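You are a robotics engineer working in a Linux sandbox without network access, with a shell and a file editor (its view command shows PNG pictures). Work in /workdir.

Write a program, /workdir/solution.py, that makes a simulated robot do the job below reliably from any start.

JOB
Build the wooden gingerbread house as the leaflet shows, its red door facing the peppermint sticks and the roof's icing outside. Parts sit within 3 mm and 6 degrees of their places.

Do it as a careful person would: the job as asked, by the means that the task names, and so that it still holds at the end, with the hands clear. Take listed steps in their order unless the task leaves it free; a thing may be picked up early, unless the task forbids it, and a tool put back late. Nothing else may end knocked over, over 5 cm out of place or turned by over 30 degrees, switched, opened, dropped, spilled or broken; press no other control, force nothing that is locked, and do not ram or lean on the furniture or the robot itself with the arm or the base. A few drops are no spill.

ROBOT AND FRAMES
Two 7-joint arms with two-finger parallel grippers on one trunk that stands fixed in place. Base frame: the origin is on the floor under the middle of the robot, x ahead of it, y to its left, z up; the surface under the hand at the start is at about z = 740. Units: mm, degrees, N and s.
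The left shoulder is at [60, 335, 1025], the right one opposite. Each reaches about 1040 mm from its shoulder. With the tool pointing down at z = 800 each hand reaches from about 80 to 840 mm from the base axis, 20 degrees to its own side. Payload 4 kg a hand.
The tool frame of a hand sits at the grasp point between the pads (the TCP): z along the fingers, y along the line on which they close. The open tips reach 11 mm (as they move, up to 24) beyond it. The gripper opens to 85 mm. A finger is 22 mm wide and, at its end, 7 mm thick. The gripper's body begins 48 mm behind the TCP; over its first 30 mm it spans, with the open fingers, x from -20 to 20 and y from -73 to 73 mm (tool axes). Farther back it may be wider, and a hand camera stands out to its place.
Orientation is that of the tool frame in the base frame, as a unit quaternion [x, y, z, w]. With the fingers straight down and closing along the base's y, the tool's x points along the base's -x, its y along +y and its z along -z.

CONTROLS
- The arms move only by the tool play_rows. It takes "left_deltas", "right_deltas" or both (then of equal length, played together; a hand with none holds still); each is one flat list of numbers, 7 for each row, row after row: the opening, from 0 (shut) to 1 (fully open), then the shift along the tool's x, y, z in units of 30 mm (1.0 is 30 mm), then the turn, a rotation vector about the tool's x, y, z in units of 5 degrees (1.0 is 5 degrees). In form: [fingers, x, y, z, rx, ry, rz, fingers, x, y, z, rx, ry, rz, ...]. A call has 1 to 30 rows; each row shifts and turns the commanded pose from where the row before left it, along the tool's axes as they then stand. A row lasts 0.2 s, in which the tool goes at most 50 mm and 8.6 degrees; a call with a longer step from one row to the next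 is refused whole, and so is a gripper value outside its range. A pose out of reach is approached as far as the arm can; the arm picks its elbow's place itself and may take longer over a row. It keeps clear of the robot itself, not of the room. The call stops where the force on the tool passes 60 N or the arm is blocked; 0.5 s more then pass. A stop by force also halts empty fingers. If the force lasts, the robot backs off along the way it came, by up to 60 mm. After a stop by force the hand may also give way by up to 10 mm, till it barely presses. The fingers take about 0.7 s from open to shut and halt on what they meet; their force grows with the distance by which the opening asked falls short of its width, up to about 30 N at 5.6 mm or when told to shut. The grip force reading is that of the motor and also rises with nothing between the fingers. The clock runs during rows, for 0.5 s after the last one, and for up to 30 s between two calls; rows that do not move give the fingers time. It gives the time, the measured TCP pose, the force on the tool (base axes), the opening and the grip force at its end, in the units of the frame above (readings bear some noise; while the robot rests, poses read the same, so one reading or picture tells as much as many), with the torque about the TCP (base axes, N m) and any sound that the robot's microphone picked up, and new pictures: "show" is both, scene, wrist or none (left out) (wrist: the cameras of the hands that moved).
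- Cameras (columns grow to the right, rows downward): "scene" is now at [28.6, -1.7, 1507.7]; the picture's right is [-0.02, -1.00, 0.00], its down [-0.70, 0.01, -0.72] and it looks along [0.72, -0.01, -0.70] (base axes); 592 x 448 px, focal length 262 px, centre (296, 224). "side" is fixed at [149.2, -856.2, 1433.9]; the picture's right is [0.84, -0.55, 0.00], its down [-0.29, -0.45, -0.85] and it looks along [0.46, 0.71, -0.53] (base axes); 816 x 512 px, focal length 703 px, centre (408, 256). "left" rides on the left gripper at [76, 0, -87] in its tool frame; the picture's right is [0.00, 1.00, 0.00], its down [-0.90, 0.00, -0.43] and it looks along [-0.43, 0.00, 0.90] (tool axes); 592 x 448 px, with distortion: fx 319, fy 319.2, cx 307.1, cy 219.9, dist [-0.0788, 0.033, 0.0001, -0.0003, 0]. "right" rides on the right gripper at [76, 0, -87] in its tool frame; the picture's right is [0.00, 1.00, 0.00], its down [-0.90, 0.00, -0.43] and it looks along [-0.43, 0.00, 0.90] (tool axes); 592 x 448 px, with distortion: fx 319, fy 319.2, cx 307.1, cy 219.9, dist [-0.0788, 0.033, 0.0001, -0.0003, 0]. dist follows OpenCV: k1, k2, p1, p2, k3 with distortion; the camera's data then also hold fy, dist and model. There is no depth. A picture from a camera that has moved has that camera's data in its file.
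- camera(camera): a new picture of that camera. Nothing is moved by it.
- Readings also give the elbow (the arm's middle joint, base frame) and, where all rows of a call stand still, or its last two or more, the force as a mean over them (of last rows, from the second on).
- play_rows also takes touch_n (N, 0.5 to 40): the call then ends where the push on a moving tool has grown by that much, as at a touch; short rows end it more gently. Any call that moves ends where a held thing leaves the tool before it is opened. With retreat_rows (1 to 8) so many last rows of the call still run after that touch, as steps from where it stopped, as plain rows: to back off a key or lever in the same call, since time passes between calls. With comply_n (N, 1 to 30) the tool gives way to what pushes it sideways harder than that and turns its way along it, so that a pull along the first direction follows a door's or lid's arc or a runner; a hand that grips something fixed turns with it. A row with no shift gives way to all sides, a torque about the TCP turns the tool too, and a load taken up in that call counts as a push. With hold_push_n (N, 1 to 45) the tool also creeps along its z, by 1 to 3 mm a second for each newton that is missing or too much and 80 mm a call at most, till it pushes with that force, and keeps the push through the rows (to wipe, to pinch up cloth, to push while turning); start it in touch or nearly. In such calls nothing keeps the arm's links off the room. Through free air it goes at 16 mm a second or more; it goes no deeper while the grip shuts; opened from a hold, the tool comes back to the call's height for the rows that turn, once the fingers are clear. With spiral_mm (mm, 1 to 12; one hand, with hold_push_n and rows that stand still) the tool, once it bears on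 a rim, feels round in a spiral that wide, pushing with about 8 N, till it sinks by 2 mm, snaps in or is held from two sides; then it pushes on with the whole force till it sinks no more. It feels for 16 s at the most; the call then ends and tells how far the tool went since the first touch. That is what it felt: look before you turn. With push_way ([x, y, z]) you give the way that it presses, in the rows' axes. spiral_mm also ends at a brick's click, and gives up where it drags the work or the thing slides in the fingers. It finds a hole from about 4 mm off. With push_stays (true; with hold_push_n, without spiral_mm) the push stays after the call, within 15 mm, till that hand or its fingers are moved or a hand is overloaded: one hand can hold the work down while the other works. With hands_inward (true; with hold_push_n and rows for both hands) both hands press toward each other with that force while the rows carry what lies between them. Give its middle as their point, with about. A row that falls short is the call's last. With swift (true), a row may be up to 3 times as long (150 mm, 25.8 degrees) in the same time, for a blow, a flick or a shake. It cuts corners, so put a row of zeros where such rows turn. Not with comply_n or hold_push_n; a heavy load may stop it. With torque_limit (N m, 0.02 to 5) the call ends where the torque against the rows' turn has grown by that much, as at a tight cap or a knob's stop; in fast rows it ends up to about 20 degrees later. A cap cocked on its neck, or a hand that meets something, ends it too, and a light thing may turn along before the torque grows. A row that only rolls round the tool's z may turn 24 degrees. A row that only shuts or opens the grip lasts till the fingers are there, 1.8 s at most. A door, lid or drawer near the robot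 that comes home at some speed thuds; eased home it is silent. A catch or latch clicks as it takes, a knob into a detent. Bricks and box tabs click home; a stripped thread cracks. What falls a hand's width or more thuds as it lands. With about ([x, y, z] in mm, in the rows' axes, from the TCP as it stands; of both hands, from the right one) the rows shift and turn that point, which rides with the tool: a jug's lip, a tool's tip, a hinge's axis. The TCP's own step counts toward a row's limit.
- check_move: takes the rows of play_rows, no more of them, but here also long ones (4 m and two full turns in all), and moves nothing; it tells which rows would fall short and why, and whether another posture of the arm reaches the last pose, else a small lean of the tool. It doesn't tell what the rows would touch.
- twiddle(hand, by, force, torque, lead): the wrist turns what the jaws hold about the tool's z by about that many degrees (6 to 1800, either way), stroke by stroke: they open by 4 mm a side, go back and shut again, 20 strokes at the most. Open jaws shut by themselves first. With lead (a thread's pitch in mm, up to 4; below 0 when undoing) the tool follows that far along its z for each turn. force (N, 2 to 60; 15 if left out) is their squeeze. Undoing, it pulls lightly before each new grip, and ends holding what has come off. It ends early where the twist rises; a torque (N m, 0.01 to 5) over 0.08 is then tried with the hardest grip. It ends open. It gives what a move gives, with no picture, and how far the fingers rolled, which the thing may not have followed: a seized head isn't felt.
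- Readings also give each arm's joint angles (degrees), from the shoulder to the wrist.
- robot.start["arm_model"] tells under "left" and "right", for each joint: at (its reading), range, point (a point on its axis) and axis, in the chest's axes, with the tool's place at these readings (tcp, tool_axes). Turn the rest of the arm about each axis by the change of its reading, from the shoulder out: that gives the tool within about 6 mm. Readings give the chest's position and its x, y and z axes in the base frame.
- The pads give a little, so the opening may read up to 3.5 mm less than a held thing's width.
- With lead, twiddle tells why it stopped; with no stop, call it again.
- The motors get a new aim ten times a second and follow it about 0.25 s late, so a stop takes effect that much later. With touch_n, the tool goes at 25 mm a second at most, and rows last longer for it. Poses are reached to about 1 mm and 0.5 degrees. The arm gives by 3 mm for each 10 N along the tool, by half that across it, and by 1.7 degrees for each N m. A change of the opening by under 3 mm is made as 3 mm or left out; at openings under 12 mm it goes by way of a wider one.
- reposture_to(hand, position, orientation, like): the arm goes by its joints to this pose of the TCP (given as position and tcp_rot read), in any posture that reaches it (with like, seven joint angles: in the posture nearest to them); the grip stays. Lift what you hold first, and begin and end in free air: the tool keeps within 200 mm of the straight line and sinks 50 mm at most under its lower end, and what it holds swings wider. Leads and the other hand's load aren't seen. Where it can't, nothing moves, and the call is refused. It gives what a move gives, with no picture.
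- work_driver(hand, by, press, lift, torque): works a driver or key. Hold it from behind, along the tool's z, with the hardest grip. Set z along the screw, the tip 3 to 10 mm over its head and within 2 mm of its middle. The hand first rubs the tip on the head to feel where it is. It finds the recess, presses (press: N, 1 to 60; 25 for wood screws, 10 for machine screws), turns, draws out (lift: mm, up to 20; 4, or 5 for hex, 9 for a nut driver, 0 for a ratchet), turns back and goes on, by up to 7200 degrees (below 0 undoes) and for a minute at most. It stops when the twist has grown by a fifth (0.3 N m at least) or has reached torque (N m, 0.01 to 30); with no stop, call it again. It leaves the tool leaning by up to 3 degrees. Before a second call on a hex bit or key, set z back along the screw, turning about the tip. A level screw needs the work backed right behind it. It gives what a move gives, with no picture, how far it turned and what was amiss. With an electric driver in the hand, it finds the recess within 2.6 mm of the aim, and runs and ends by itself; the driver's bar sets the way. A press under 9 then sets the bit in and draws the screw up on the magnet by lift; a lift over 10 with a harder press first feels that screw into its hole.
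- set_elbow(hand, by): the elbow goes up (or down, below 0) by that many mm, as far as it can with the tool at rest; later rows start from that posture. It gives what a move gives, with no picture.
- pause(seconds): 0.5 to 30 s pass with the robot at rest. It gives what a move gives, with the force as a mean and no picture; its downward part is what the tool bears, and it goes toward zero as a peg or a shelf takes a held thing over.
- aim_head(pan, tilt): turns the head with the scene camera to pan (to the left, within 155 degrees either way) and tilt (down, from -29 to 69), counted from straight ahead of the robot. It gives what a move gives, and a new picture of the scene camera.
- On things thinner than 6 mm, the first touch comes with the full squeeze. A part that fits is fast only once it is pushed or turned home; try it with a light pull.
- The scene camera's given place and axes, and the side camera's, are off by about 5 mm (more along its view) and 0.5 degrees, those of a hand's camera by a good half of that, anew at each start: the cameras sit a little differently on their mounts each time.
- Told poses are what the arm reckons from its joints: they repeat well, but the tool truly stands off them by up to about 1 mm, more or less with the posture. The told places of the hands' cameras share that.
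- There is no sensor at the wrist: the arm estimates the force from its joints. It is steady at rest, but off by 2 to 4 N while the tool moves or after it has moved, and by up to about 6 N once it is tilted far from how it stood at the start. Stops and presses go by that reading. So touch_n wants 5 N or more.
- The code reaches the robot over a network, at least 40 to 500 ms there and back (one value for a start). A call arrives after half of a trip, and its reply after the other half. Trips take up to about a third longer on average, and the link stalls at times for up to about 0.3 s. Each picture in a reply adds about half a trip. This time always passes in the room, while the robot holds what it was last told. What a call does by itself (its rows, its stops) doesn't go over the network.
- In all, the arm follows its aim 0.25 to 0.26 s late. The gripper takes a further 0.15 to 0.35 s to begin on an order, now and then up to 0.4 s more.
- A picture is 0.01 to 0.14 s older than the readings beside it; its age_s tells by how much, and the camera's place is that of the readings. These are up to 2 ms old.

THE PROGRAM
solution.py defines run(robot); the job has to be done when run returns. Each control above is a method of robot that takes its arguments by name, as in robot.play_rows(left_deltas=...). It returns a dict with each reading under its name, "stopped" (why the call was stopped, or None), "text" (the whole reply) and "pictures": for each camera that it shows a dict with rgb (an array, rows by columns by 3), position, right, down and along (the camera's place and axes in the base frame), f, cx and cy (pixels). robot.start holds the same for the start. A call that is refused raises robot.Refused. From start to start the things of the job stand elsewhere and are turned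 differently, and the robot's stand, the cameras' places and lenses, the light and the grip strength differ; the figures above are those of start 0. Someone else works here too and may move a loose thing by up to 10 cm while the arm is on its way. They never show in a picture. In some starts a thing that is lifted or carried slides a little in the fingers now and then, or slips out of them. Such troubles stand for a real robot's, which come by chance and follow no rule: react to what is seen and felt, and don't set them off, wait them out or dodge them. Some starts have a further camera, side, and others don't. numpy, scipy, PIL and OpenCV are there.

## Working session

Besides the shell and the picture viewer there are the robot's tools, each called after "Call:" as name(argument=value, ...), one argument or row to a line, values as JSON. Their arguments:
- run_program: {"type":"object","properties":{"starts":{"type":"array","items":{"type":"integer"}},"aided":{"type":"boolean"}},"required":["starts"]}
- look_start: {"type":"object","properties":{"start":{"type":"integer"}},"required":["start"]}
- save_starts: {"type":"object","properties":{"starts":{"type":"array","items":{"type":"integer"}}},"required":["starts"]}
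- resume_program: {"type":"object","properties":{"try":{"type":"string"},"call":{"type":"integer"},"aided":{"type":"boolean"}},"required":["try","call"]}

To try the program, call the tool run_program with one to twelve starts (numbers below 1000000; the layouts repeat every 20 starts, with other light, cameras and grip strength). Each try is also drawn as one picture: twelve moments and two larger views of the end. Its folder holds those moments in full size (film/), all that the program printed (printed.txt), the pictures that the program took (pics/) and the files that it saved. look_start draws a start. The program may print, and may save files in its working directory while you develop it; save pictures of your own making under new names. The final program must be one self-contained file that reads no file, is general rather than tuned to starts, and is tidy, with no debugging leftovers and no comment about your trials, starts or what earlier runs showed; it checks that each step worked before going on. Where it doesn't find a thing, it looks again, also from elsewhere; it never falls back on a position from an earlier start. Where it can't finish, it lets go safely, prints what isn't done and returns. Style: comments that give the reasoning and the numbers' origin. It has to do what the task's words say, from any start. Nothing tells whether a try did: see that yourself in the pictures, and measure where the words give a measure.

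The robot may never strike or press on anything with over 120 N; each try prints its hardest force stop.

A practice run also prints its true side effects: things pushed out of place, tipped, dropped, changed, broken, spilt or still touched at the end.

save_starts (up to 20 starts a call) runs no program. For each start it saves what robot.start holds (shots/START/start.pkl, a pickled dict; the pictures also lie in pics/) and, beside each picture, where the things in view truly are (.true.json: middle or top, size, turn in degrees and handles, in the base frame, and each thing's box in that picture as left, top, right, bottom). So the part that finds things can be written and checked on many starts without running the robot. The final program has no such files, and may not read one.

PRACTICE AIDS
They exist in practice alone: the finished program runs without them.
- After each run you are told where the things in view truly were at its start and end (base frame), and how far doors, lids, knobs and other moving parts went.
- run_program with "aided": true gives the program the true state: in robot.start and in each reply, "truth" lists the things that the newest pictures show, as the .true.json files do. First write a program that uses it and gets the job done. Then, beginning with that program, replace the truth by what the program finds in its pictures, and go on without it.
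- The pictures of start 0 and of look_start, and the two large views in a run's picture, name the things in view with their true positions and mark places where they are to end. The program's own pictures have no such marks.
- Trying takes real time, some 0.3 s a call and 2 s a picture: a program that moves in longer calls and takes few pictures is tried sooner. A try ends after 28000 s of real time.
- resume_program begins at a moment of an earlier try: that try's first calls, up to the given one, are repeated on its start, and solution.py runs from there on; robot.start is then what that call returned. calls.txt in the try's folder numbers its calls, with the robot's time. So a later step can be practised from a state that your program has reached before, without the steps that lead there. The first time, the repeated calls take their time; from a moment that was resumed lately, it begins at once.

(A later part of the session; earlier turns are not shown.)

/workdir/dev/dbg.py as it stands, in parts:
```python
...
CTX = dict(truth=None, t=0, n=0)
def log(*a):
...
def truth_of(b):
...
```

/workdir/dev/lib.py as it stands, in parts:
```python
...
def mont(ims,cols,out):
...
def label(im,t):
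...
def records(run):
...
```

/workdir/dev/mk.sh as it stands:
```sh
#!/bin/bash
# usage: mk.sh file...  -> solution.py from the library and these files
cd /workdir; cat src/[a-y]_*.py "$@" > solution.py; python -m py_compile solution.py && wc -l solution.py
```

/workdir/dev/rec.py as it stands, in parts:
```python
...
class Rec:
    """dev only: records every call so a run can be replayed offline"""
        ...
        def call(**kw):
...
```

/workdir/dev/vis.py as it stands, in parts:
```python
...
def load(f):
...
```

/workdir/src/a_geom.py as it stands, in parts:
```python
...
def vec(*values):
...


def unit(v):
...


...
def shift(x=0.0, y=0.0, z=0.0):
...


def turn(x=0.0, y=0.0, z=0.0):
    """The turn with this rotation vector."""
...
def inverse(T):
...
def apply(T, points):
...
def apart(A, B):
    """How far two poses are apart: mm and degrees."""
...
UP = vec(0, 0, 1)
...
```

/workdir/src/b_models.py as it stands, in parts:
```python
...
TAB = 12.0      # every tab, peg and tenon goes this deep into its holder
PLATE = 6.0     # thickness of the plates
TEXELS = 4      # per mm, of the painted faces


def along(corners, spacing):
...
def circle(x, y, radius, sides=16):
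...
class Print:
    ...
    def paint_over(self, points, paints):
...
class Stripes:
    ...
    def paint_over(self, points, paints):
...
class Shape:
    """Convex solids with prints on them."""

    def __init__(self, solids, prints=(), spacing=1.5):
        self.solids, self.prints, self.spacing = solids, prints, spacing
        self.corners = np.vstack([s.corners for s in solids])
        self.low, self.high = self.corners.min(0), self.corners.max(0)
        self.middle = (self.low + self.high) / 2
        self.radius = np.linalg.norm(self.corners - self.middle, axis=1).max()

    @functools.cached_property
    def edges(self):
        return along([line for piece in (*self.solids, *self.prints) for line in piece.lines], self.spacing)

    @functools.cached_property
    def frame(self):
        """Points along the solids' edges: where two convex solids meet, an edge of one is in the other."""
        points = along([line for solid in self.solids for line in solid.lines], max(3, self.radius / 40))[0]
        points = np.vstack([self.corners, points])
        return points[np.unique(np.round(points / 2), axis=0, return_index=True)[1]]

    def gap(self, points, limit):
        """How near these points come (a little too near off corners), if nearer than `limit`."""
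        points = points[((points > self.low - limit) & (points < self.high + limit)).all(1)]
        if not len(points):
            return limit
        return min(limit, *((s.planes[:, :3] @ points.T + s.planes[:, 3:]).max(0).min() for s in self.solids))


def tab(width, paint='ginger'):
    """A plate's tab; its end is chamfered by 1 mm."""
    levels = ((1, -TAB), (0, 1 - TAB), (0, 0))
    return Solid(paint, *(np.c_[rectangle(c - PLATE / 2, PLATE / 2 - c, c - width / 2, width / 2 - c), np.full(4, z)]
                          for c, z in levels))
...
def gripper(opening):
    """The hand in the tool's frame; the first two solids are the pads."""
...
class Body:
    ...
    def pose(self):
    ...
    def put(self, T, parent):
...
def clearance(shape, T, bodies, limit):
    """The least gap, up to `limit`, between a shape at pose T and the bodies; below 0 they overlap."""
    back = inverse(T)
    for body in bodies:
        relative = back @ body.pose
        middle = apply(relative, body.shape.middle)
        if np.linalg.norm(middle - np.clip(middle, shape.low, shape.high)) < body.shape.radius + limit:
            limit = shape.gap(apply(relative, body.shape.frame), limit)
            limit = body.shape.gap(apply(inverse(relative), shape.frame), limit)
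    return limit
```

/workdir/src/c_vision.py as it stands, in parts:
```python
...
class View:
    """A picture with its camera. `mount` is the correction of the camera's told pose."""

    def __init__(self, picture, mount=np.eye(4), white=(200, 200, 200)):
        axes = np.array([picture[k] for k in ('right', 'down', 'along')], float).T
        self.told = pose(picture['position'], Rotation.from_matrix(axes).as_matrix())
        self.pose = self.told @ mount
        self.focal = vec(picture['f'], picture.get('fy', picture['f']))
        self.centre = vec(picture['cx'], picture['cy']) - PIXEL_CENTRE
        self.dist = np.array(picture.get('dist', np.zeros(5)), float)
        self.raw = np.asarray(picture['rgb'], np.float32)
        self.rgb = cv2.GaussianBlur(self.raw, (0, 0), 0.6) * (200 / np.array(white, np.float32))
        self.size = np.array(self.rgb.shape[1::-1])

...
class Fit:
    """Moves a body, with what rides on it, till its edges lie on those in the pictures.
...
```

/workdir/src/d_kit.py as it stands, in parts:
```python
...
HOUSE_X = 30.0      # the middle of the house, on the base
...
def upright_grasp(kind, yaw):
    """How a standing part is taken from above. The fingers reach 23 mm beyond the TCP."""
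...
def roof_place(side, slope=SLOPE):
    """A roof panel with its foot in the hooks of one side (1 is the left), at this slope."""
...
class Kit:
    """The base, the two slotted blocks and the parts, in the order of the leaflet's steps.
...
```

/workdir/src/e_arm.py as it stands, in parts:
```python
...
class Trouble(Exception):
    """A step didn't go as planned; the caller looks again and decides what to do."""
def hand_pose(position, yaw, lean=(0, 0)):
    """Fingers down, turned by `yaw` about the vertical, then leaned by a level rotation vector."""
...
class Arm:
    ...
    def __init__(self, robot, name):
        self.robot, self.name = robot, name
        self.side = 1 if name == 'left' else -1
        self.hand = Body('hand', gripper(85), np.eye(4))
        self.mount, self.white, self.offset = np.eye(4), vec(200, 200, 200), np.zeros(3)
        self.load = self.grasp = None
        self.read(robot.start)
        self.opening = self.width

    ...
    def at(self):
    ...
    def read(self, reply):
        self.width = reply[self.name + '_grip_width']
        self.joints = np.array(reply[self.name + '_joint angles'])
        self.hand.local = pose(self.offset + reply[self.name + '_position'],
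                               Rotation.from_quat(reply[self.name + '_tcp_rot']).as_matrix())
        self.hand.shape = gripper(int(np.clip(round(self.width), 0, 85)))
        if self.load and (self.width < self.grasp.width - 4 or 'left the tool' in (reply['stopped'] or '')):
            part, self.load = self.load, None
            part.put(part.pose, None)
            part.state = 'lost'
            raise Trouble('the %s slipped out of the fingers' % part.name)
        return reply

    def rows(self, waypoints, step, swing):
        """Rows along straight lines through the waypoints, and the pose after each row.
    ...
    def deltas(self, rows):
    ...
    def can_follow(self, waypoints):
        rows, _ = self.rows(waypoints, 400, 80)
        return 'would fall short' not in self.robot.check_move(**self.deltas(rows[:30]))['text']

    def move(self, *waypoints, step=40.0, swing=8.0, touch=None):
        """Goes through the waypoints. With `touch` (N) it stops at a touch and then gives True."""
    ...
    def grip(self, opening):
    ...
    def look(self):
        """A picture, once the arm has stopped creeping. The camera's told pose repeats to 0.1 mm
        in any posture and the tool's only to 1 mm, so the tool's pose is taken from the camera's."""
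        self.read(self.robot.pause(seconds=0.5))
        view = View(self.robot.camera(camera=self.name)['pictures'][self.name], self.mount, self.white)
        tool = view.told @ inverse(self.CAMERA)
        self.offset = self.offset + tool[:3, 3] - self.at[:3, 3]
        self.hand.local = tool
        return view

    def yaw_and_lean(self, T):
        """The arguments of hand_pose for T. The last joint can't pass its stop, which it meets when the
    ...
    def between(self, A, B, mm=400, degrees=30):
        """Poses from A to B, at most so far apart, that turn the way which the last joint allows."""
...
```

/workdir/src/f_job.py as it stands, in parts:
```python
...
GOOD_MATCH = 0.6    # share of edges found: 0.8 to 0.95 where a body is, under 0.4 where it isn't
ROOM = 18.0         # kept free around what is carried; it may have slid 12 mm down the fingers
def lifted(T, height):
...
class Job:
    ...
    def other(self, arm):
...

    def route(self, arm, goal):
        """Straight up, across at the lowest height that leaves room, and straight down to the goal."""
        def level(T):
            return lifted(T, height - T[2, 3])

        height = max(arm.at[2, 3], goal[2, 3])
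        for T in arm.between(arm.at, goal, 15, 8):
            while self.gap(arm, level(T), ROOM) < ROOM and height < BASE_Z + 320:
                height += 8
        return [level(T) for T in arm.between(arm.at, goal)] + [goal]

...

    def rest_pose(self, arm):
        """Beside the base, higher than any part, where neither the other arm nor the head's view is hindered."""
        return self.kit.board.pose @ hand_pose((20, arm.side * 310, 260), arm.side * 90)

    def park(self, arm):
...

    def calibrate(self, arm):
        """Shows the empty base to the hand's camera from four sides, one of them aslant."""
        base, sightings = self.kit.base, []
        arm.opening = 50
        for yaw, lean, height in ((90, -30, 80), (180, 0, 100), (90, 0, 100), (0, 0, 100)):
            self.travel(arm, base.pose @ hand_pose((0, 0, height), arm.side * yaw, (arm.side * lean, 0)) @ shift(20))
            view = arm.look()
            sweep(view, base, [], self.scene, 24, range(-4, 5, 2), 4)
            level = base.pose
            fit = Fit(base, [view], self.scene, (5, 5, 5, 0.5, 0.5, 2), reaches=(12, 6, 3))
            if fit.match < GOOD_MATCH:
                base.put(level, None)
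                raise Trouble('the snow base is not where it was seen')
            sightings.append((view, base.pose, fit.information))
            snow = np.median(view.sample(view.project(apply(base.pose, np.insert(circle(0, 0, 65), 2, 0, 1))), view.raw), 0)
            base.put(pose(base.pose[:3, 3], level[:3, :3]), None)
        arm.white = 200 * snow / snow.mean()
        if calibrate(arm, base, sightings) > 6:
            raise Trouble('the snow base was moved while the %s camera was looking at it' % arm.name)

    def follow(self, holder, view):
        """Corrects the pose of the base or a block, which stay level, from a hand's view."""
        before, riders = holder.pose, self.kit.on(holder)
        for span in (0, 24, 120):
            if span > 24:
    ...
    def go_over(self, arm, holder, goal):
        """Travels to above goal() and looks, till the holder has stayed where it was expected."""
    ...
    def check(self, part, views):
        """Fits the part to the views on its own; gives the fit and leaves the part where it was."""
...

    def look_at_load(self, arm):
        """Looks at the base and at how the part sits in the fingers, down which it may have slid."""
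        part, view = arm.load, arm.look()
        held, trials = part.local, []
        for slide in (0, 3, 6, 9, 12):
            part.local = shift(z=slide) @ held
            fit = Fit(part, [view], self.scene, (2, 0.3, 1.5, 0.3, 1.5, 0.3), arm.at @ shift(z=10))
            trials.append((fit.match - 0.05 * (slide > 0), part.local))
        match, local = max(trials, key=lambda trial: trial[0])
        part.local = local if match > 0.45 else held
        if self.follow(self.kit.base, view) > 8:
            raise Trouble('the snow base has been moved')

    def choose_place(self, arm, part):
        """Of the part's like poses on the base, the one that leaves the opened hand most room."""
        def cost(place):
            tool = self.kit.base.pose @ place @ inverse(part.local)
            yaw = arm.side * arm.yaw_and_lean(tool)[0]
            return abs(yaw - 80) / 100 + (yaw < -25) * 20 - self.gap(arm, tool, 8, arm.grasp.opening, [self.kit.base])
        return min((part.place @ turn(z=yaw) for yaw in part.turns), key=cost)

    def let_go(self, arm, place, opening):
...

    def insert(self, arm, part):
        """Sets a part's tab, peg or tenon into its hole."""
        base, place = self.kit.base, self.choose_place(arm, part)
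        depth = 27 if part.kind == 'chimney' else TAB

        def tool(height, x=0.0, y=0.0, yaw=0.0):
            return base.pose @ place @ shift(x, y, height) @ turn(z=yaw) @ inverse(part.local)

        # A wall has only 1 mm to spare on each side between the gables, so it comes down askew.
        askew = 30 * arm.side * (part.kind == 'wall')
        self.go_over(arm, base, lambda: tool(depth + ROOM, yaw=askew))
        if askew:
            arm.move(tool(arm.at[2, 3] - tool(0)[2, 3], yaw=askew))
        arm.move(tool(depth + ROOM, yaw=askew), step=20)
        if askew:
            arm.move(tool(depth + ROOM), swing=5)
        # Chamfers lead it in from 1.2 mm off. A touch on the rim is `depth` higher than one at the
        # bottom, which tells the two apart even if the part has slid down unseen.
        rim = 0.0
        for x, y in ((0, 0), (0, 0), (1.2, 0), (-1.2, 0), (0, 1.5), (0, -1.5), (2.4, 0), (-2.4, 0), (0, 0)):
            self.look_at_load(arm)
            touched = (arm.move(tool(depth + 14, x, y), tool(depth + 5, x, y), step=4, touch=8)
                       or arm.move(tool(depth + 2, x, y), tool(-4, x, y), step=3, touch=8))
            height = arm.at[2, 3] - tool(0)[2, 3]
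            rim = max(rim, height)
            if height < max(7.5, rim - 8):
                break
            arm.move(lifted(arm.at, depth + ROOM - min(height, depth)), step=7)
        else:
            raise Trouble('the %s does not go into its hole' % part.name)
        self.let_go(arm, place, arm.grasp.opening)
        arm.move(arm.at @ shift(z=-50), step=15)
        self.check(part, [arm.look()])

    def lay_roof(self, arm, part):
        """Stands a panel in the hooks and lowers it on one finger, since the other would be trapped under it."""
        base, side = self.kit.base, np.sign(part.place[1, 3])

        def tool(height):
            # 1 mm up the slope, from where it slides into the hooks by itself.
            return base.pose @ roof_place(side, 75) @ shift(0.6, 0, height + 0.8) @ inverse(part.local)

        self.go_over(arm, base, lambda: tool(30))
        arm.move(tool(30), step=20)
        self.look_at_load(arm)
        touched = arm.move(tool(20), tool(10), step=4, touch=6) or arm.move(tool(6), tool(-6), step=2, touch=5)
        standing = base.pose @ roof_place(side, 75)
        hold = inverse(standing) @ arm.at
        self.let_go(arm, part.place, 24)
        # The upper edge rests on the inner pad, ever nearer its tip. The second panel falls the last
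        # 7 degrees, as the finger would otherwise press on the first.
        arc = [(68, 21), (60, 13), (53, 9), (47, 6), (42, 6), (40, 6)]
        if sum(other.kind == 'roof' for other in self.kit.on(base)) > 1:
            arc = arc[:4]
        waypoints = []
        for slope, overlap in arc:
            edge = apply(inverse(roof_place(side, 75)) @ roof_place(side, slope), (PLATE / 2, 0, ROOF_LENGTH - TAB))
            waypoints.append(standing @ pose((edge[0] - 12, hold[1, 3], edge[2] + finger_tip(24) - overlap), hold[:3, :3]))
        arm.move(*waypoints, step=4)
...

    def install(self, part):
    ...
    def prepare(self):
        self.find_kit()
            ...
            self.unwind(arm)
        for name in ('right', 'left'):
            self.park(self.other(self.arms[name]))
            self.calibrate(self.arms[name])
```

```bash
cd /workdir && python - <<'E'
exec(open('/workdir/dev/lib.py').read())
for i,(n,kw,r) in enumerate(records('012_start39')):
    if isinstance(r,dict) and r.get('pictures') and 200<i<295:
        print(i,list(r['pictures']),[(t['name'][:4],t['centre'][0]) for t in r['truth'] if any(k in t['name'] for k in ('roof','chim','gable'))])
    if isinstance(r,dict) and 'left_force' in r and 258<i<290: print('   ',i,n,r['left_position'],r['left_force'])
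E
```

```text
203 ['right'] [('door', 382.0), ('wind', 474.0), ('roof', 430.0), ('roof', 429.0), ('chim', 430.0)]
207 ['right'] [('door', 382.0), ('wind', 474.0), ('roof', 430.0), ('roof', 429.0), ('chim', 430.0)]
216 ['right'] [('door', 382.0), ('wind', 474.0), ('roof', 430.0), ('roof', 429.0), ('chim', 430.0)]
219 ['right'] [('door', 382.0), ('wind', 474.0), ('roof', 430.0), ('roof', 429.0), ('chim', 430.0)]
225 ['right'] [('door', 382.0), ('wind', 474.0), ('roof', 430.0), ('roof', 429.0), ('chim', 430.0)]
229 ['right'] [('door', 382.0), ('wind', 474.0), ('roof', 430.0), ('roof', 429.0), ('chim', 430.0)]
238 ['right'] [('door', 382.0), ('wind', 474.0), ('roof', 430.0), ('roof', 429.0), ('chim', 430.0)]
241 ['right'] [('door', 382.0), ('wind', 474.0), ('roof', 430.0), ('roof', 429.0), ('chim', 430.0)]
247 ['right'] [('door', 382.0), ('wind', 474.0), ('roof', 430.0), ('roof', 429.0), ('chim', 430.0)]
253 ['left'] [('door', 382.0), ('wind', 474.0), ('roof', 430.0), ('roof', 429.0), ('chim', 430.0)]
    260 play_rows [376.3, -2.2, 924.0] [0.8, -1.6, 0.1]
    261 pause [376.1, -1.8, 924.0] [0.6, -1.8, 0.1]
262 ['left'] [('door', 382.0), ('wind', 474.0), ('roof', 430.0), ('roof', 429.0), ('chim', 430.0)]
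    263 play_rows [377.9, -2.5, 863.1] [0.1, -1.3, 0.4]
    264 pause [378.0, -2.3, 863.1] [0.1, -1.2, 0.2]
265 ['left'] [('door', 382.0), ('wind', 474.0), ('roof', 430.0), ('roof', 429.0), ('chim', 430.0)]
    266 play_rows [378.1, -3.1, 849.6] [0.1, -1.9, 1.5]
    267 play_rows [377.3, -2.7, 832.4] [-0.9, 0.0, 7.0]
    268 play_rows [377.3, -2.6, 832.4] [-0.1, -1.3, 0.7]
    269 play_rows [377.3, -2.0, 879.1] [-0.4, -1.4, -0.7]
    270 pause [377.4, -2.0, 879.2] [-0.4, -2.0, -0.2]
271 ['left'] [('door', 382.0), ('wind', 474.0), ('roof', 430.0), ('roof', 429.0), ('chim', 430.0)]
    273 play_rows [307.9, 189.5, 896.0] [0.3, -1.2, 0.0]
    274 pause [308.3, 189.3, 895.9] [0.3, -1.4, 0.2]
275 ['left'] [('door', 382.0), ('wind', 474.0), ('roof', 430.0), ('roof', 429.0), ('chim', 430.0)]
    276 play_rows [308.6, 190.8, 874.7] [-0.1, -1.4, 1.4]
    277 play_rows [308.7, 189.6, 839.6] [0.0, -1.5, 1.2]
    278 play_rows [309.0, 189.9, 829.9] [0.6, -1.1, 0.8]
    279 play_rows [309.1, 190.4, 829.9] [-0.2, -1.1, 0.6]
    280 play_rows [309.1, 190.5, 850.2] [0.2, -1.8, -1.4]
    282 play_rows [376.2, -198.5, 999.5] [-0.3, -1.3, 0.7]
    283 pause [376.6, -197.9, 999.7] [0.8, -0.1, 0.7]
284 ['left'] [('door', 382.0), ('wind', 474.0), ('roof', 430.0), ('roof', 429.0), ('chim', 430.0)]
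    285 play_rows [377.8, -198.8, 861.8] [-0.3, -1.1, 0.7]
    286 pause [377.7, -199.2, 862.2] [-0.2, -1.0, 0.9]
287 ['left'] [('door', 382.0), ('wind', 476.0), ('roof', 431.0), ('roof', 431.0), ('chim', 431.0)]
    288 play_rows [377.4, -197.4, 851.2] [0.2, -1.6, 0.5]
    289 play_rows [377.1, -198.2, 835.8] [-0.9, -2.1, 2.0]
293 ['left'] [('door', 382.0), ('wind', 476.0), ('roof', 431.0), ('roof', 431.0), ('chim', 431.0)]
```

```bash
cd /workdir && cat > dev/pv.py <<'E'
# pv.py run out call... : montage of the pictures of these calls
exec(open('/workdir/dev/lib.py').read())
import sys
R=records(sys.argv[1]); ims=[]
for c in sys.argv[3:]:
    for cam,p in R[int(c)][2]['pictures'].items(): ims.append(label(p['rgb'][:,:,::-1].copy(),f'{c} {cam}'))
mont(ims,3,sys.argv[2])
E
python dev/pv.py 012_start39 v/a.png 333 311 219 197 287 122
```

```text
(no output)
```

View /workdir/v/a.png

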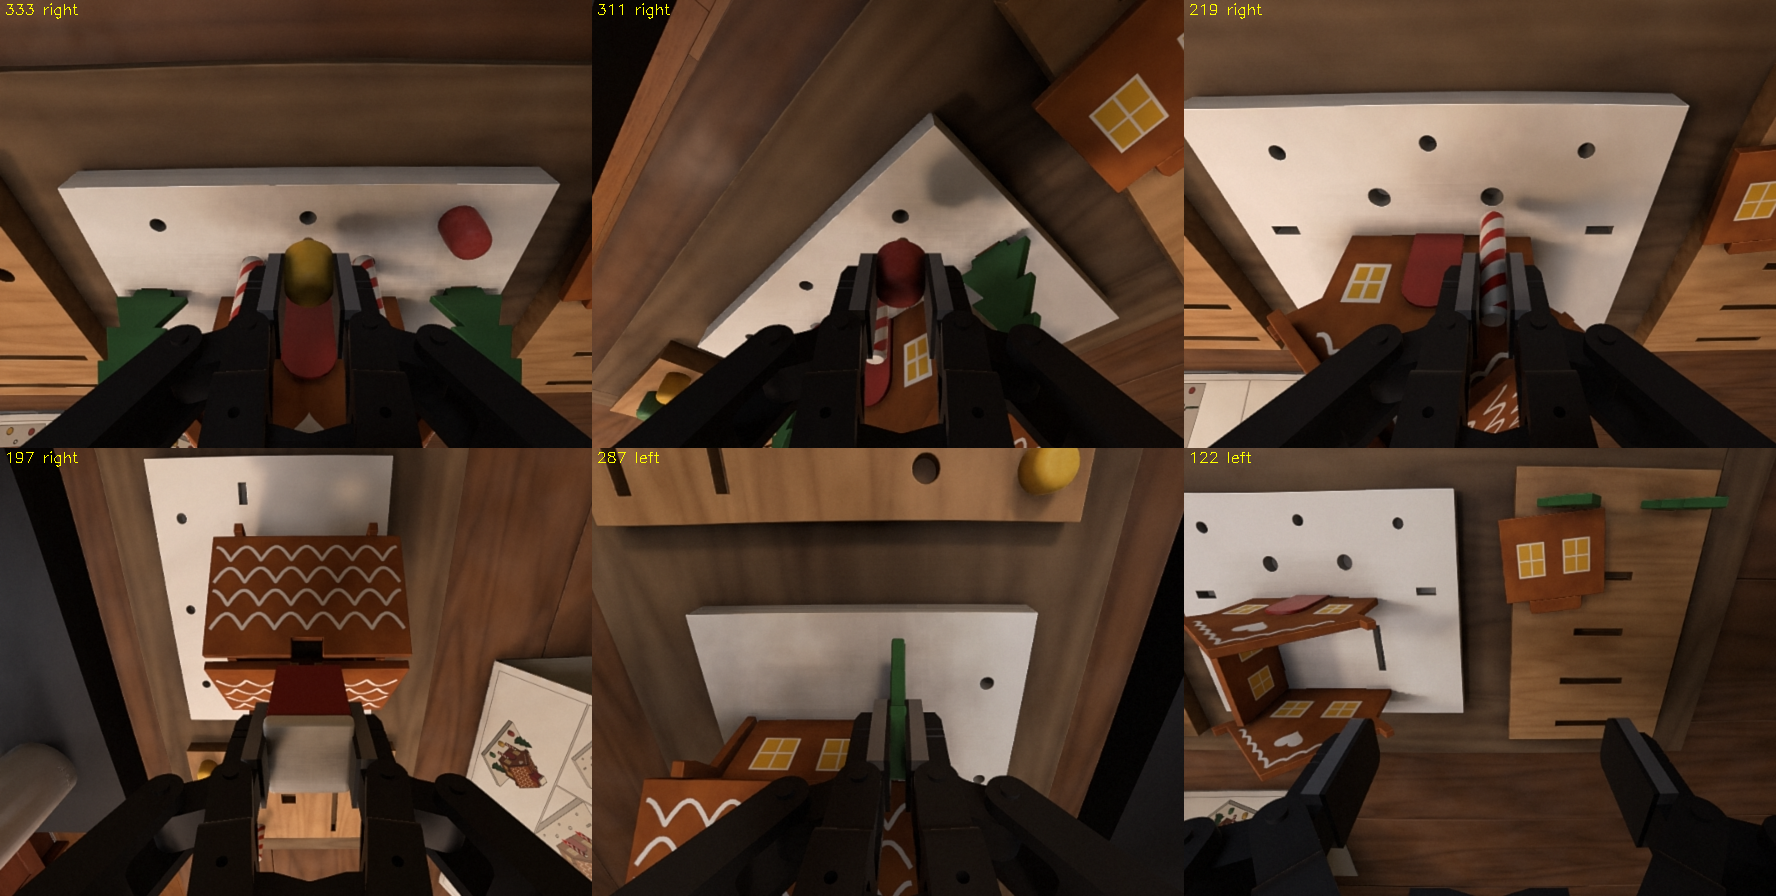

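```bash
cd /workdir && python - <<'E'
s=open('src/b_models.py').read()
s=s.replace('''    def gap(self, points, limit):''','''    @functools.cached_property
    def skin(self):
        """Points strewn over the outside, one for each SKIN square mm, with their normals and paints."""
        random = np.random.default_rng(0)
        pieces = []
        for solid in self.solids:
            hull = ConvexHull(solid.corners)
            facets = solid.corners[hull.simplices]
            areas = np.linalg.norm(np.cross(facets[:, 1] - facets[:, 0], facets[:, 2] - facets[:, 0]), axis=1)
            chosen = random.choice(len(areas), int(hull.area / SKIN), p=areas / areas.sum())
            points = (facets[chosen] * random.dirichlet((1, 1, 1), len(chosen))[..., None]).sum(1)
            pieces.append((points, hull.equations[chosen, :3], np.full(len(chosen), solid.paint)))
        points, normals, paints = (np.concatenate(column) for column in zip(*pieces))
        for figure in self.prints:
            figure.paint_over(points, paints)
        outside = random.permutation(np.flatnonzero(self.heights(points + 0.2 * normals) > 0))
        return points[outside], normals[outside], paints[outside]

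    def heights(self, points):
        """How far each point is outside (a little too little off corners); below 0 it is inside."""
        return np.min([(s.planes[:, :3] @ points.T + s.planes[:, 3:]).max(0) for s in self.solids], axis=0)

    def gap(self, points, limit):''')
s=s.replace('''        """How near these points come (a little too near off corners), if nearer than `limit`."""
        points = points[((points > self.low - limit) & (points < self.high + limit)).all(1)]
        if not len(points):
            return limit
        return min(limit, *((s.planes[:, :3] @ points.T + s.planes[:, 3:]).max(0).min() for s in self.solids))
''','''        """How near these points come, if nearer than `limit`."""
        reach = max(limit, 0)
        points = points[((points > self.low - reach) & (points < self.high + reach)).all(1)]
        return min(limit, self.heights(points).min()) if len(points) else limit
''')
s=s.replace('''TEXELS = 4      # per mm, of the painted faces
''','''TEXELS = 4      # per mm, of the painted faces
SKIN = 4.0
''')
s=s.replace("< body.shape.radius + limit:","< body.shape.radius + max(limit, 0):")
open('src/b_models.py','w').write(s)

s=open('src/c_vision.py').read()
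s=s.replace('''"""A picture with its camera. `mount` is the correction of the camera's told pose."""

    def __init__(self, picture, mount=np.eye(4), white=(200, 200, 200)):''','''"""A picture with its camera. The camera's told pose is corrected by `world` and by `mount`."""

    def __init__(self, picture, mount=np.eye(4), white=(200, 200, 200), world=np.eye(4)):''')
s=s.replace("self.told = pose(picture","self.told = world @ pose(picture")
open('src/c_vision.py','w').write(s)

s=open('src/e_arm.py').read()
s=s.replace('''        self.mount, self.white, self.offset = np.eye(4), vec(200, 200, 200), np.zeros(3)
''','''        # Corrections: of the arm's base, of the camera's mount and colours, and of the tool's told position.
        self.world, self.mount, self.white, self.offset = np.eye(4), np.eye(4), vec(200, 200, 200), np.zeros(3)
''')
s=s.replace('''        self.hand.local = pose(self.offset + reply[self.name + '_position'],
                               Rotation''','''        self.hand.local = self.world @ pose(self.offset + reply[self.name + '_position'],
                                            Rotation''')
s=s.replace("self.mount, self.white)\n        tool","self.mount, self.white, self.world)\n        tool")
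s=s.replace('''        rows, _ = self.rows(waypoints, 400, 80)
''','''        rows, _ = self.rows(waypoints[::-(len(waypoints) // 12 + 1)][::-1], 400, 80)
''')
open('src/e_arm.py','w').write(s)

s=open('src/f_job.py').read()
a=s.index('    def route('); b=s.index('    def rest_pose')
s=s[:a]+'''    def relief(self):
        """A map of the heights that a hand has to stay above, in cells of 4 mm; gives its look-up."""
        corner = self.kit.base.pose[:2, 3] - 800

        def cells(points):
            return tuple(np.clip((points[:, :2] - corner) / 4, 0, 399).astype(int).T)

        heights = np.full((400, 400), self.kit.base.pose[2, 3], np.float32)
        for part in self.kit.parts:
            if part.state not in ('held', 'lost'):
                points = apply(part.pose, np.vstack([part.shape.frame, part.shape.skin[0]]))
                np.maximum.at(heights, cells(points), points[:, 2])
        heights = cv2.dilate(heights, cv2.getStructuringElement(cv2.MORPH_ELLIPSE, (9, 9)))
        return lambda points: heights[cells(points)] + ROOM, heights.max() + ROOM

    def route(self, arm, goal):
        """Straight up, across, and straight down to the goal.

        An empty hand crosses above everything. A part is carried as low as there is room, in a bow
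        round what stands in the way, so that it has not far to fall if it slips.
        """
        relief, top = self.relief()
        outline = gripper(round(max(arm.opening, arm.width))).frame
        if arm.load:
            outline = np.vstack([outline, apply(arm.load.local, arm.load.shape.frame)])
        line = arm.between(arm.at, goal, 25, 8) if arm.load else arm.between(arm.at, goal)
        across = np.cross(UP, goal[:3, 3] - arm.at[:3, 3])
        routes = []
        for bow in (0, 0.15, -0.15, 0.3, -0.3) if arm.load else (0,):
            poses = [pose(across * bow * np.sin(np.pi * s)) @ T for s, T in zip(np.linspace(0, 1, len(line)), line)]
            needs = vec(*(T[2, 3] + ((relief(p) if arm.load else top) - p[:, 2]).max()
                          for T in poses for p in [apply(T, outline)]))
            needs = np.max([needs, np.r_[arm.at[2, 3], needs[:-1]], np.r_[needs[1:], goal[2, 3]]], axis=0)
            heights = np.minimum(np.maximum.accumulate(needs), np.maximum.accumulate(needs[::-1])[::-1])
            # It stays over the board, well away from the table's edge and the leaflet.
            astray = max(abs(apply(inverse(self.kit.board.pose), T[:3, 3])[0]) for T in poses) - 110
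            routes.append((heights.mean() + 30 * abs(bow) + 3 * max(astray, 0),
                           [lifted(T, height - T[2, 3]) for T, height in zip(poses, heights)] + [goal]))
        return min(routes, key=lambda route: route[0])[1]

    def travel(self, arm, goal, stay_high=False):
        waypoints = self.route(arm, goal)
        if not arm.can_follow(waypoints):
            raise Trouble('the %s hand cannot get there' % arm.name)
        arm.move(*waypoints[:-1] if stay_high else waypoints)

'''+s[b:]
a=s.index('    def look_at_load('); b=s.index('    def choose_place')
s=s[:a]+'''    def look_at_load(self, arm):
        """Looks at the base and at how the part sits in the fingers; gives how far it has slid down.

        From the hand's camera a slide looks much like a shift sideways; a slide is far the likelier.
        """
        part, view = arm.load, arm.look()
        held, trials = part.pose, []
        upright = pose(apply(arm.at, (0, 0, 12)), hand_pose((0, 0, 0), arm.yaw_and_lean(arm.at)[0])[:3, :3])
        for slide in (0, 4, 8, 12):
            part.put(lifted(held, -slide), arm.hand)
            fit = Fit(part, [view], self.scene, (0.3, 0.3, 2, 0.3, 1, 0.3), upright)
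            trials.append((fit.match - 0.08 * (slide > 0), part.pose))
        match, seen = max(trials, key=lambda trial: trial[0])
        seen = seen if match > GOOD_MATCH else held
        part.put(seen, arm.hand)
        if self.follow(self.kit.base, view) > 8:
            raise Trouble('the snow base has been moved')
        return held[2, 3] - seen[2, 3]

'''+s[b:]
a=s.index('    def insert('); b=s.index('    def lay_roof')
s=s[:a]+'''    def insert(self, arm, part):
        """Sets a part's tab, peg or tenon into its hole."""
        base, place = self.kit.base, self.choose_place(arm, part)
        depth = 27 if part.kind == 'chimney' else TAB

        def tool(height, aside=(0, 0), yaw=0.0):
            return base.pose @ shift(*aside, height) @ place @ turn(z=yaw) @ inverse(part.local)

        # A wall has only 1 mm to spare on each side between the gables, so it comes down askew;
        # the ornaments come down a little away from the roof's overhang and the gables' hooks.
        askew = 30 * arm.side * (part.kind == 'wall')
        away = 12 * unit(place[:2, 3] - (HOUSE_X, 0)) * (part.kind in ('stick', 'tree', 'gumdrop'))
        self.go_over(arm, base, lambda: tool(depth + ROOM, away, askew))
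        arm.move(tool(arm.at[2, 3] - tool(0)[2, 3], away, askew), tool(depth + ROOM, away, askew), step=20)
        arm.move(tool(depth + ROOM), swing=5)
        slid = self.look_at_load(arm)

        def feel(aside):
            """Lowers the part till it touches; gives how far above home it is if it never slid."""
            start = min(arm.at[2, 3] - tool(0)[2, 3], depth + 10)
            if not arm.move(tool(start + 1, aside), tool(depth + 4, aside), step=4, touch=8):
                arm.move(tool(depth + 2, aside), tool(-4 - max(slid, 0), aside), step=3, touch=8)
            return arm.at[2, 3] - tool(0)[2, 3] + slid

        # Chamfers lead it in from 1.2 mm off, so the tries lie 1.8 mm apart. If it has slid down the
        # fingers, home feels like the rim; then the touches on the true rim tell the two apart.
        tries = [(0, 0), (0, 0), *circle(0, 0, 1.8, 6), *circle(0, 0, 3.4, 10), (0, 0)]
        touches = []
        while tries:
            aside = tries.pop(0)
            height = feel(aside)
            touches.append((height, aside))
            rim = max(touch[0] for touch in touches)
            if height < max(3.5, rim - 7.5):
                break
            deepest, there = min(touches, key=lambda touch: touch[0])
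            if len(touches) == 1 and height < depth - 3:
                tries.insert(0, 4 * unit(place[:2, 0] * np.sign(place[:2, 0] @ (away + 0.1))))
            elif deepest < rim - 7.5 and len(touches) < 30:
                tries.insert(0, there)
            arm.move(lifted(arm.at, depth + 4), step=7)
        else:
            raise Trouble('the %s does not go into its hole' % part.name)
        self.let_go(arm, place, arm.grasp.opening)
        arm.move(arm.at @ shift(z=-50), step=15)
        self.check(part, [arm.look()])

'''+s[b:]
s=s.replace('''        if calibrate(arm, base, sightings) > 6:
            raise Trouble('the snow base was moved while the %s camera was looking at it' % arm.name)
''','''        if calibrate(arm, base, sightings) > 6:
            raise Trouble('the snow base was moved while the %s camera was looking at it' % arm.name)
        # The two arms' told poses differ by a few mm; the second is made to agree with the first.
        if agreed is not None and apart(agreed, base.pose)[0] < 6:
            arm.world = agreed @ inverse(base.pose)
            base.put(agreed, None)
''').replace("def calibrate(self, arm):","def calibrate(self, arm, agreed=None):")
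s=s.replace('''        for name in ('right', 'left'):
            self.park(self.other(self.arms[name]))
            self.calibrate(self.arms[name])
''','''        self.calibrate(self.arms['right'])
        self.park(self.arms['right'])
        self.calibrate(self.arms['left'], self.kit.base.pose)
''')
open('src/f_job.py','w').write(s)
E
cat > dev/t13.py <<'E'
exec(open('dev/lib.py').read())
class R: start=pickle.load(open('shots/0/start.pkl','rb'))
job=Job(R()); job.kit=Kit(shift(499,0,774)); kit=job.kit
for a in job.arms.values(): a.hand.local=job.rest_pose(a)
def dense(w):
    return arm.rows(w,6,3)[1]
for part in kit.parts:
    arm=job.arms['left' if part.block is kit.blocks['left'] else 'right']
    o=job.other(arm); o.hand.local=job.rest_pose(o)
    g=upright_grasp(part.kind,arm.side*90); arm.opening=arm.width=g.opening
    r=job.route(arm,part.pose@g.pose@shift(z=-50))
    pg=min(job.gap(arm,T,30) for T in dense(r[:-1])[10:])
    arm.hand.local=part.pose@g.pose; part.put(part.pose,arm.hand); arm.load=part; part.state='held'; arm.grasp=g; arm.opening=0; arm.width=g.width
    arm.hand.local=lifted(arm.at,20)
    place=job.choose_place(arm,part) if part.kind!='roof' else roof_place(np.sign(part.place[1,3]),75)
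    tool=kit.base.pose@place@inverse(part.local)
    away = 12 * unit(place[:2, 3] - (HOUSE_X, 0)) * (part.kind in ('stick', 'tree', 'gumdrop'))
    t=time.time()
    r2=job.route(arm,shift(*away,30+15*(part.kind=='chimney'))@tool@turn(z=-30*(part.kind=='wall')))
    t=time.time()-t
    print(part.name,'pick high %.0f gap %.1f'%(r[-2][2,3]-774,pg),'yaw',np.round(arm.yaw_and_lean(tool)[0]),'min gap %.1f'%min(job.gap(arm,T,30) for T in dense(r2)[3:]),'t %.1f'%t,'\n    z',[int((T@part.local)[2,3]-786) for T in r2],'x',[int(T[0,3]-499) for T in r2[::3]])
    arm.hand.local=tool@shift(z=-50); arm.load=None; part.parent=kit.base; part.state='placed'; part.local=place if part.kind!='roof' else part.place
E
python dev/t13.py
```

```text
window gable pick high 158 gap 18.0 yaw 90.0 min gap 18.0 t 0.0 
    z [18, 18, 18, 18, 18, 18, 18, 18, 18, 18, 18, 18, 18] x [115, 104, 93, 82, 75]
door gable pick high 160 gap 20.0 yaw 90.0 min gap 16.7 t 0.0 
    z [18, 18, 18, 70, 70, 70, 18, 18, 18, 18, 18, 18, 18] x [65, 43, 21, 0, -15]
right wall pick high 160 gap 29.9 yaw 0.0 min gap 3.8 t 0.0 
    z [18, 18, 18, 18, 18, 76, 90, 109, 124, 124, 124, 124, 124, 124, 18] x [15, 18, 21, 25, 28]
left wall pick high 160 gap 18.2 yaw 0.0 min gap 3.8 t 0.0 
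    z [18, 18, 18, 18, 18, 18, 18, 83, 113, 113, 18] x [-35, 38, 60, 30]
right roof panel pick high 160 gap 30.0 yaw -0.0 min gap 16.6 t 0.0 
    z [18, 20, 21, 22, 23, 23, 23, 24, 56, 91, 91, 99, 98, 96] x [65, 31, 8, 2, 8]
left roof panel pick high 165 gap 30.0 yaw -180.0 min gap 13.8 t 0.0 
    z [19, 21, 22, 23, 84, 103, 123, 135, 140, 143, 143, 144, 132, 96] x [115, 99, 83, 67, 52]
chimney pick high 162 gap 23.2 yaw -90.0 min gap 13.6 t 0.0 
    z [18, 24, 24, 24, 24, 24, 27, 93, 113, 130, 139, 139, 141, 141] x [5, 11, 17, 23, 30]
left stick pick high 203 gap 29.5 yaw -0.0 min gap 13.3 t 0.0 
    z [18, 18, 18, 18, 18, 18, 23, 23, 23, 23, 23, 83, 83, 18] x [-35, -66, -83, -81, -64]
right stick pick high 203 gap 19.0 yaw -0.0 min gap 13.2 t 0.0 
    z [18, 18, 18, 18, 18, 18, 18, 18, 18, 57, 96, 96, 96, 18] x [-35, -42, -49, -57, -64]
left tree pick high 202 gap 30.0 yaw 90.0 min gap 6.6 t 0.0 
    z [18, 18, 18, 18, 69, 69, 18] x [-90, -52, -27]
right tree pick high 202 gap 30.0 yaw 90.0 min gap 6.6 t 0.0 
    z [18, 18, 18, 18, 18, 18, 18, 18, 53, 105, 132, 139, 139, 139, 139, 132, 113, 93, 18] x [-90, -78, -67, -56, -45, -34, -27]
red gumdrop pick high 203 gap 30.0 yaw -45.0 min gap 16.7 t 0.0 
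    z [30, 36, 36, 36, 36, 36, 36, 36, 36, 48, 66, 77, 77, 77, 50, 45, 18, 18] x [-90, -89, -89, -89, -88, -88]
yellow gumdrop pick high 203 gap 30.0 yaw -0.0 min gap 15.3 t 0.0 
    z [17, 17, 17, 17, 17, 17, 17, 17, 17, 17, 17, 17, 18, 18] x [-90, -91, -92, -94, -95]
green gumdrop pick high 203 gap 30.0 yaw -0.0 min gap 17.8 t 0.0 
    z [17, 17, 17, 17, 17, 17, 17, 17, 17, 17, 17, 17, 18, 18] x [-90, -89, -89, -89, -89]
```

```bash
cd /workdir && sed -i 's/\[0\]) for T in poses) - 110/[0]) for T in poses) - 125/' src/f_job.py && cat > dev/drop.py <<'E'

# ======== dev only: practice drops
RNG = np.random.default_rng(int(time.time() * 1e6) % 2 ** 32)
DROP = set()
_travel = Job.travel
def _travel2(s, arm, goal, stay_high=False):
    if arm.load and arm.load.name in DROP:
        DROP.discard(arm.load.name)
        w = s.route(arm, goal)[:-1]
        k = int(RNG.integers(1, len(w)))
        rows, _ = arm.rows(w[:k + 1], 40, 8)
        for r in rows[-3:]: r[0] = (arm.grasp.width + 8) / 85
        part = arm.load; arm.load = None
        arm.read(s.robot.play_rows(**arm.deltas(rows[:30])))
        arm.grip(arm.grasp.width + 12)
        part.put(part.pose, None); part.state = 'lost'
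        log('PRACTICE DROP', part.name, k, len(w), part.middle - s.kit.base.pose[:3, 3])
        raise Trouble('practice drop')
    return _travel(s, arm, goal, stay_high)
Job.travel = _travel2
E
cat > dev/r2.py <<'E'

def run(robot):
    job = Job(Rec(robot))
    job.prepare()
    P = job.kit.parts
    mode = int(RNG.integers(0, 5))
    idx = {0: [0, 2, 4, 6, 7, 11], 1: [1, 3, 5, 6, 9, 12], 2: [2, 4, 8, 10, 13], 3: [3, 5, 7, 9, 11], 4: [6, 8, 10, 12, 13]}[mode]
    DROP.update(P[i].name for i in idx)
    print('mode', mode)
    samples = []
    for i, part in enumerate(P):
        if i not in idx and (i > 6 or (i > 3 and any(p.state == 'lost' and p.kind in ('gable', 'roof') for p in P))): continue
        arm = job.arms['left' if part.block is job.kit.blocks['left'] else 'right']
        try:
            job.install(part)
        except Trouble as e:
            log('TROUBLE', part.name, e)
            if part.state != 'lost': print('TROUBLE', part.name, e); break
            p = part.middle; views = []
            arm.opening = 85
            arm.move(lifted(arm.at, max(10, 960 - arm.at[2, 3])))
            for yaw in (0, 90, 180):
                try:
                    job.travel(arm, hand_pose((p[0], p[1], 975), arm.side * yaw)); arm.look()
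                    views.append((CTX['n'], arm.name, arm.mount, arm.white, arm.world, {a.name: (a.at, a.width) for a in job.arms.values()}, CTX['truth']))
                except Trouble as e: log(e)
            log('LOOK', truth_of(part))
            samples.append((part.name, views, [(b.name, b.pose, getattr(b, 'state', None)) for b in (job.kit.board, *job.kit.holders, *P)]))
            pickle.dump(samples, open('samples.pkl', 'wb'))
    for arm in job.arms.values():
        if not arm.load: job.park(arm)
    print('time', CTX['t'])
E
dev/mk.sh dev/rec.py dev/dbg.py dev/drop.py dev/r2.py
```

```text
1291 solution.py
```

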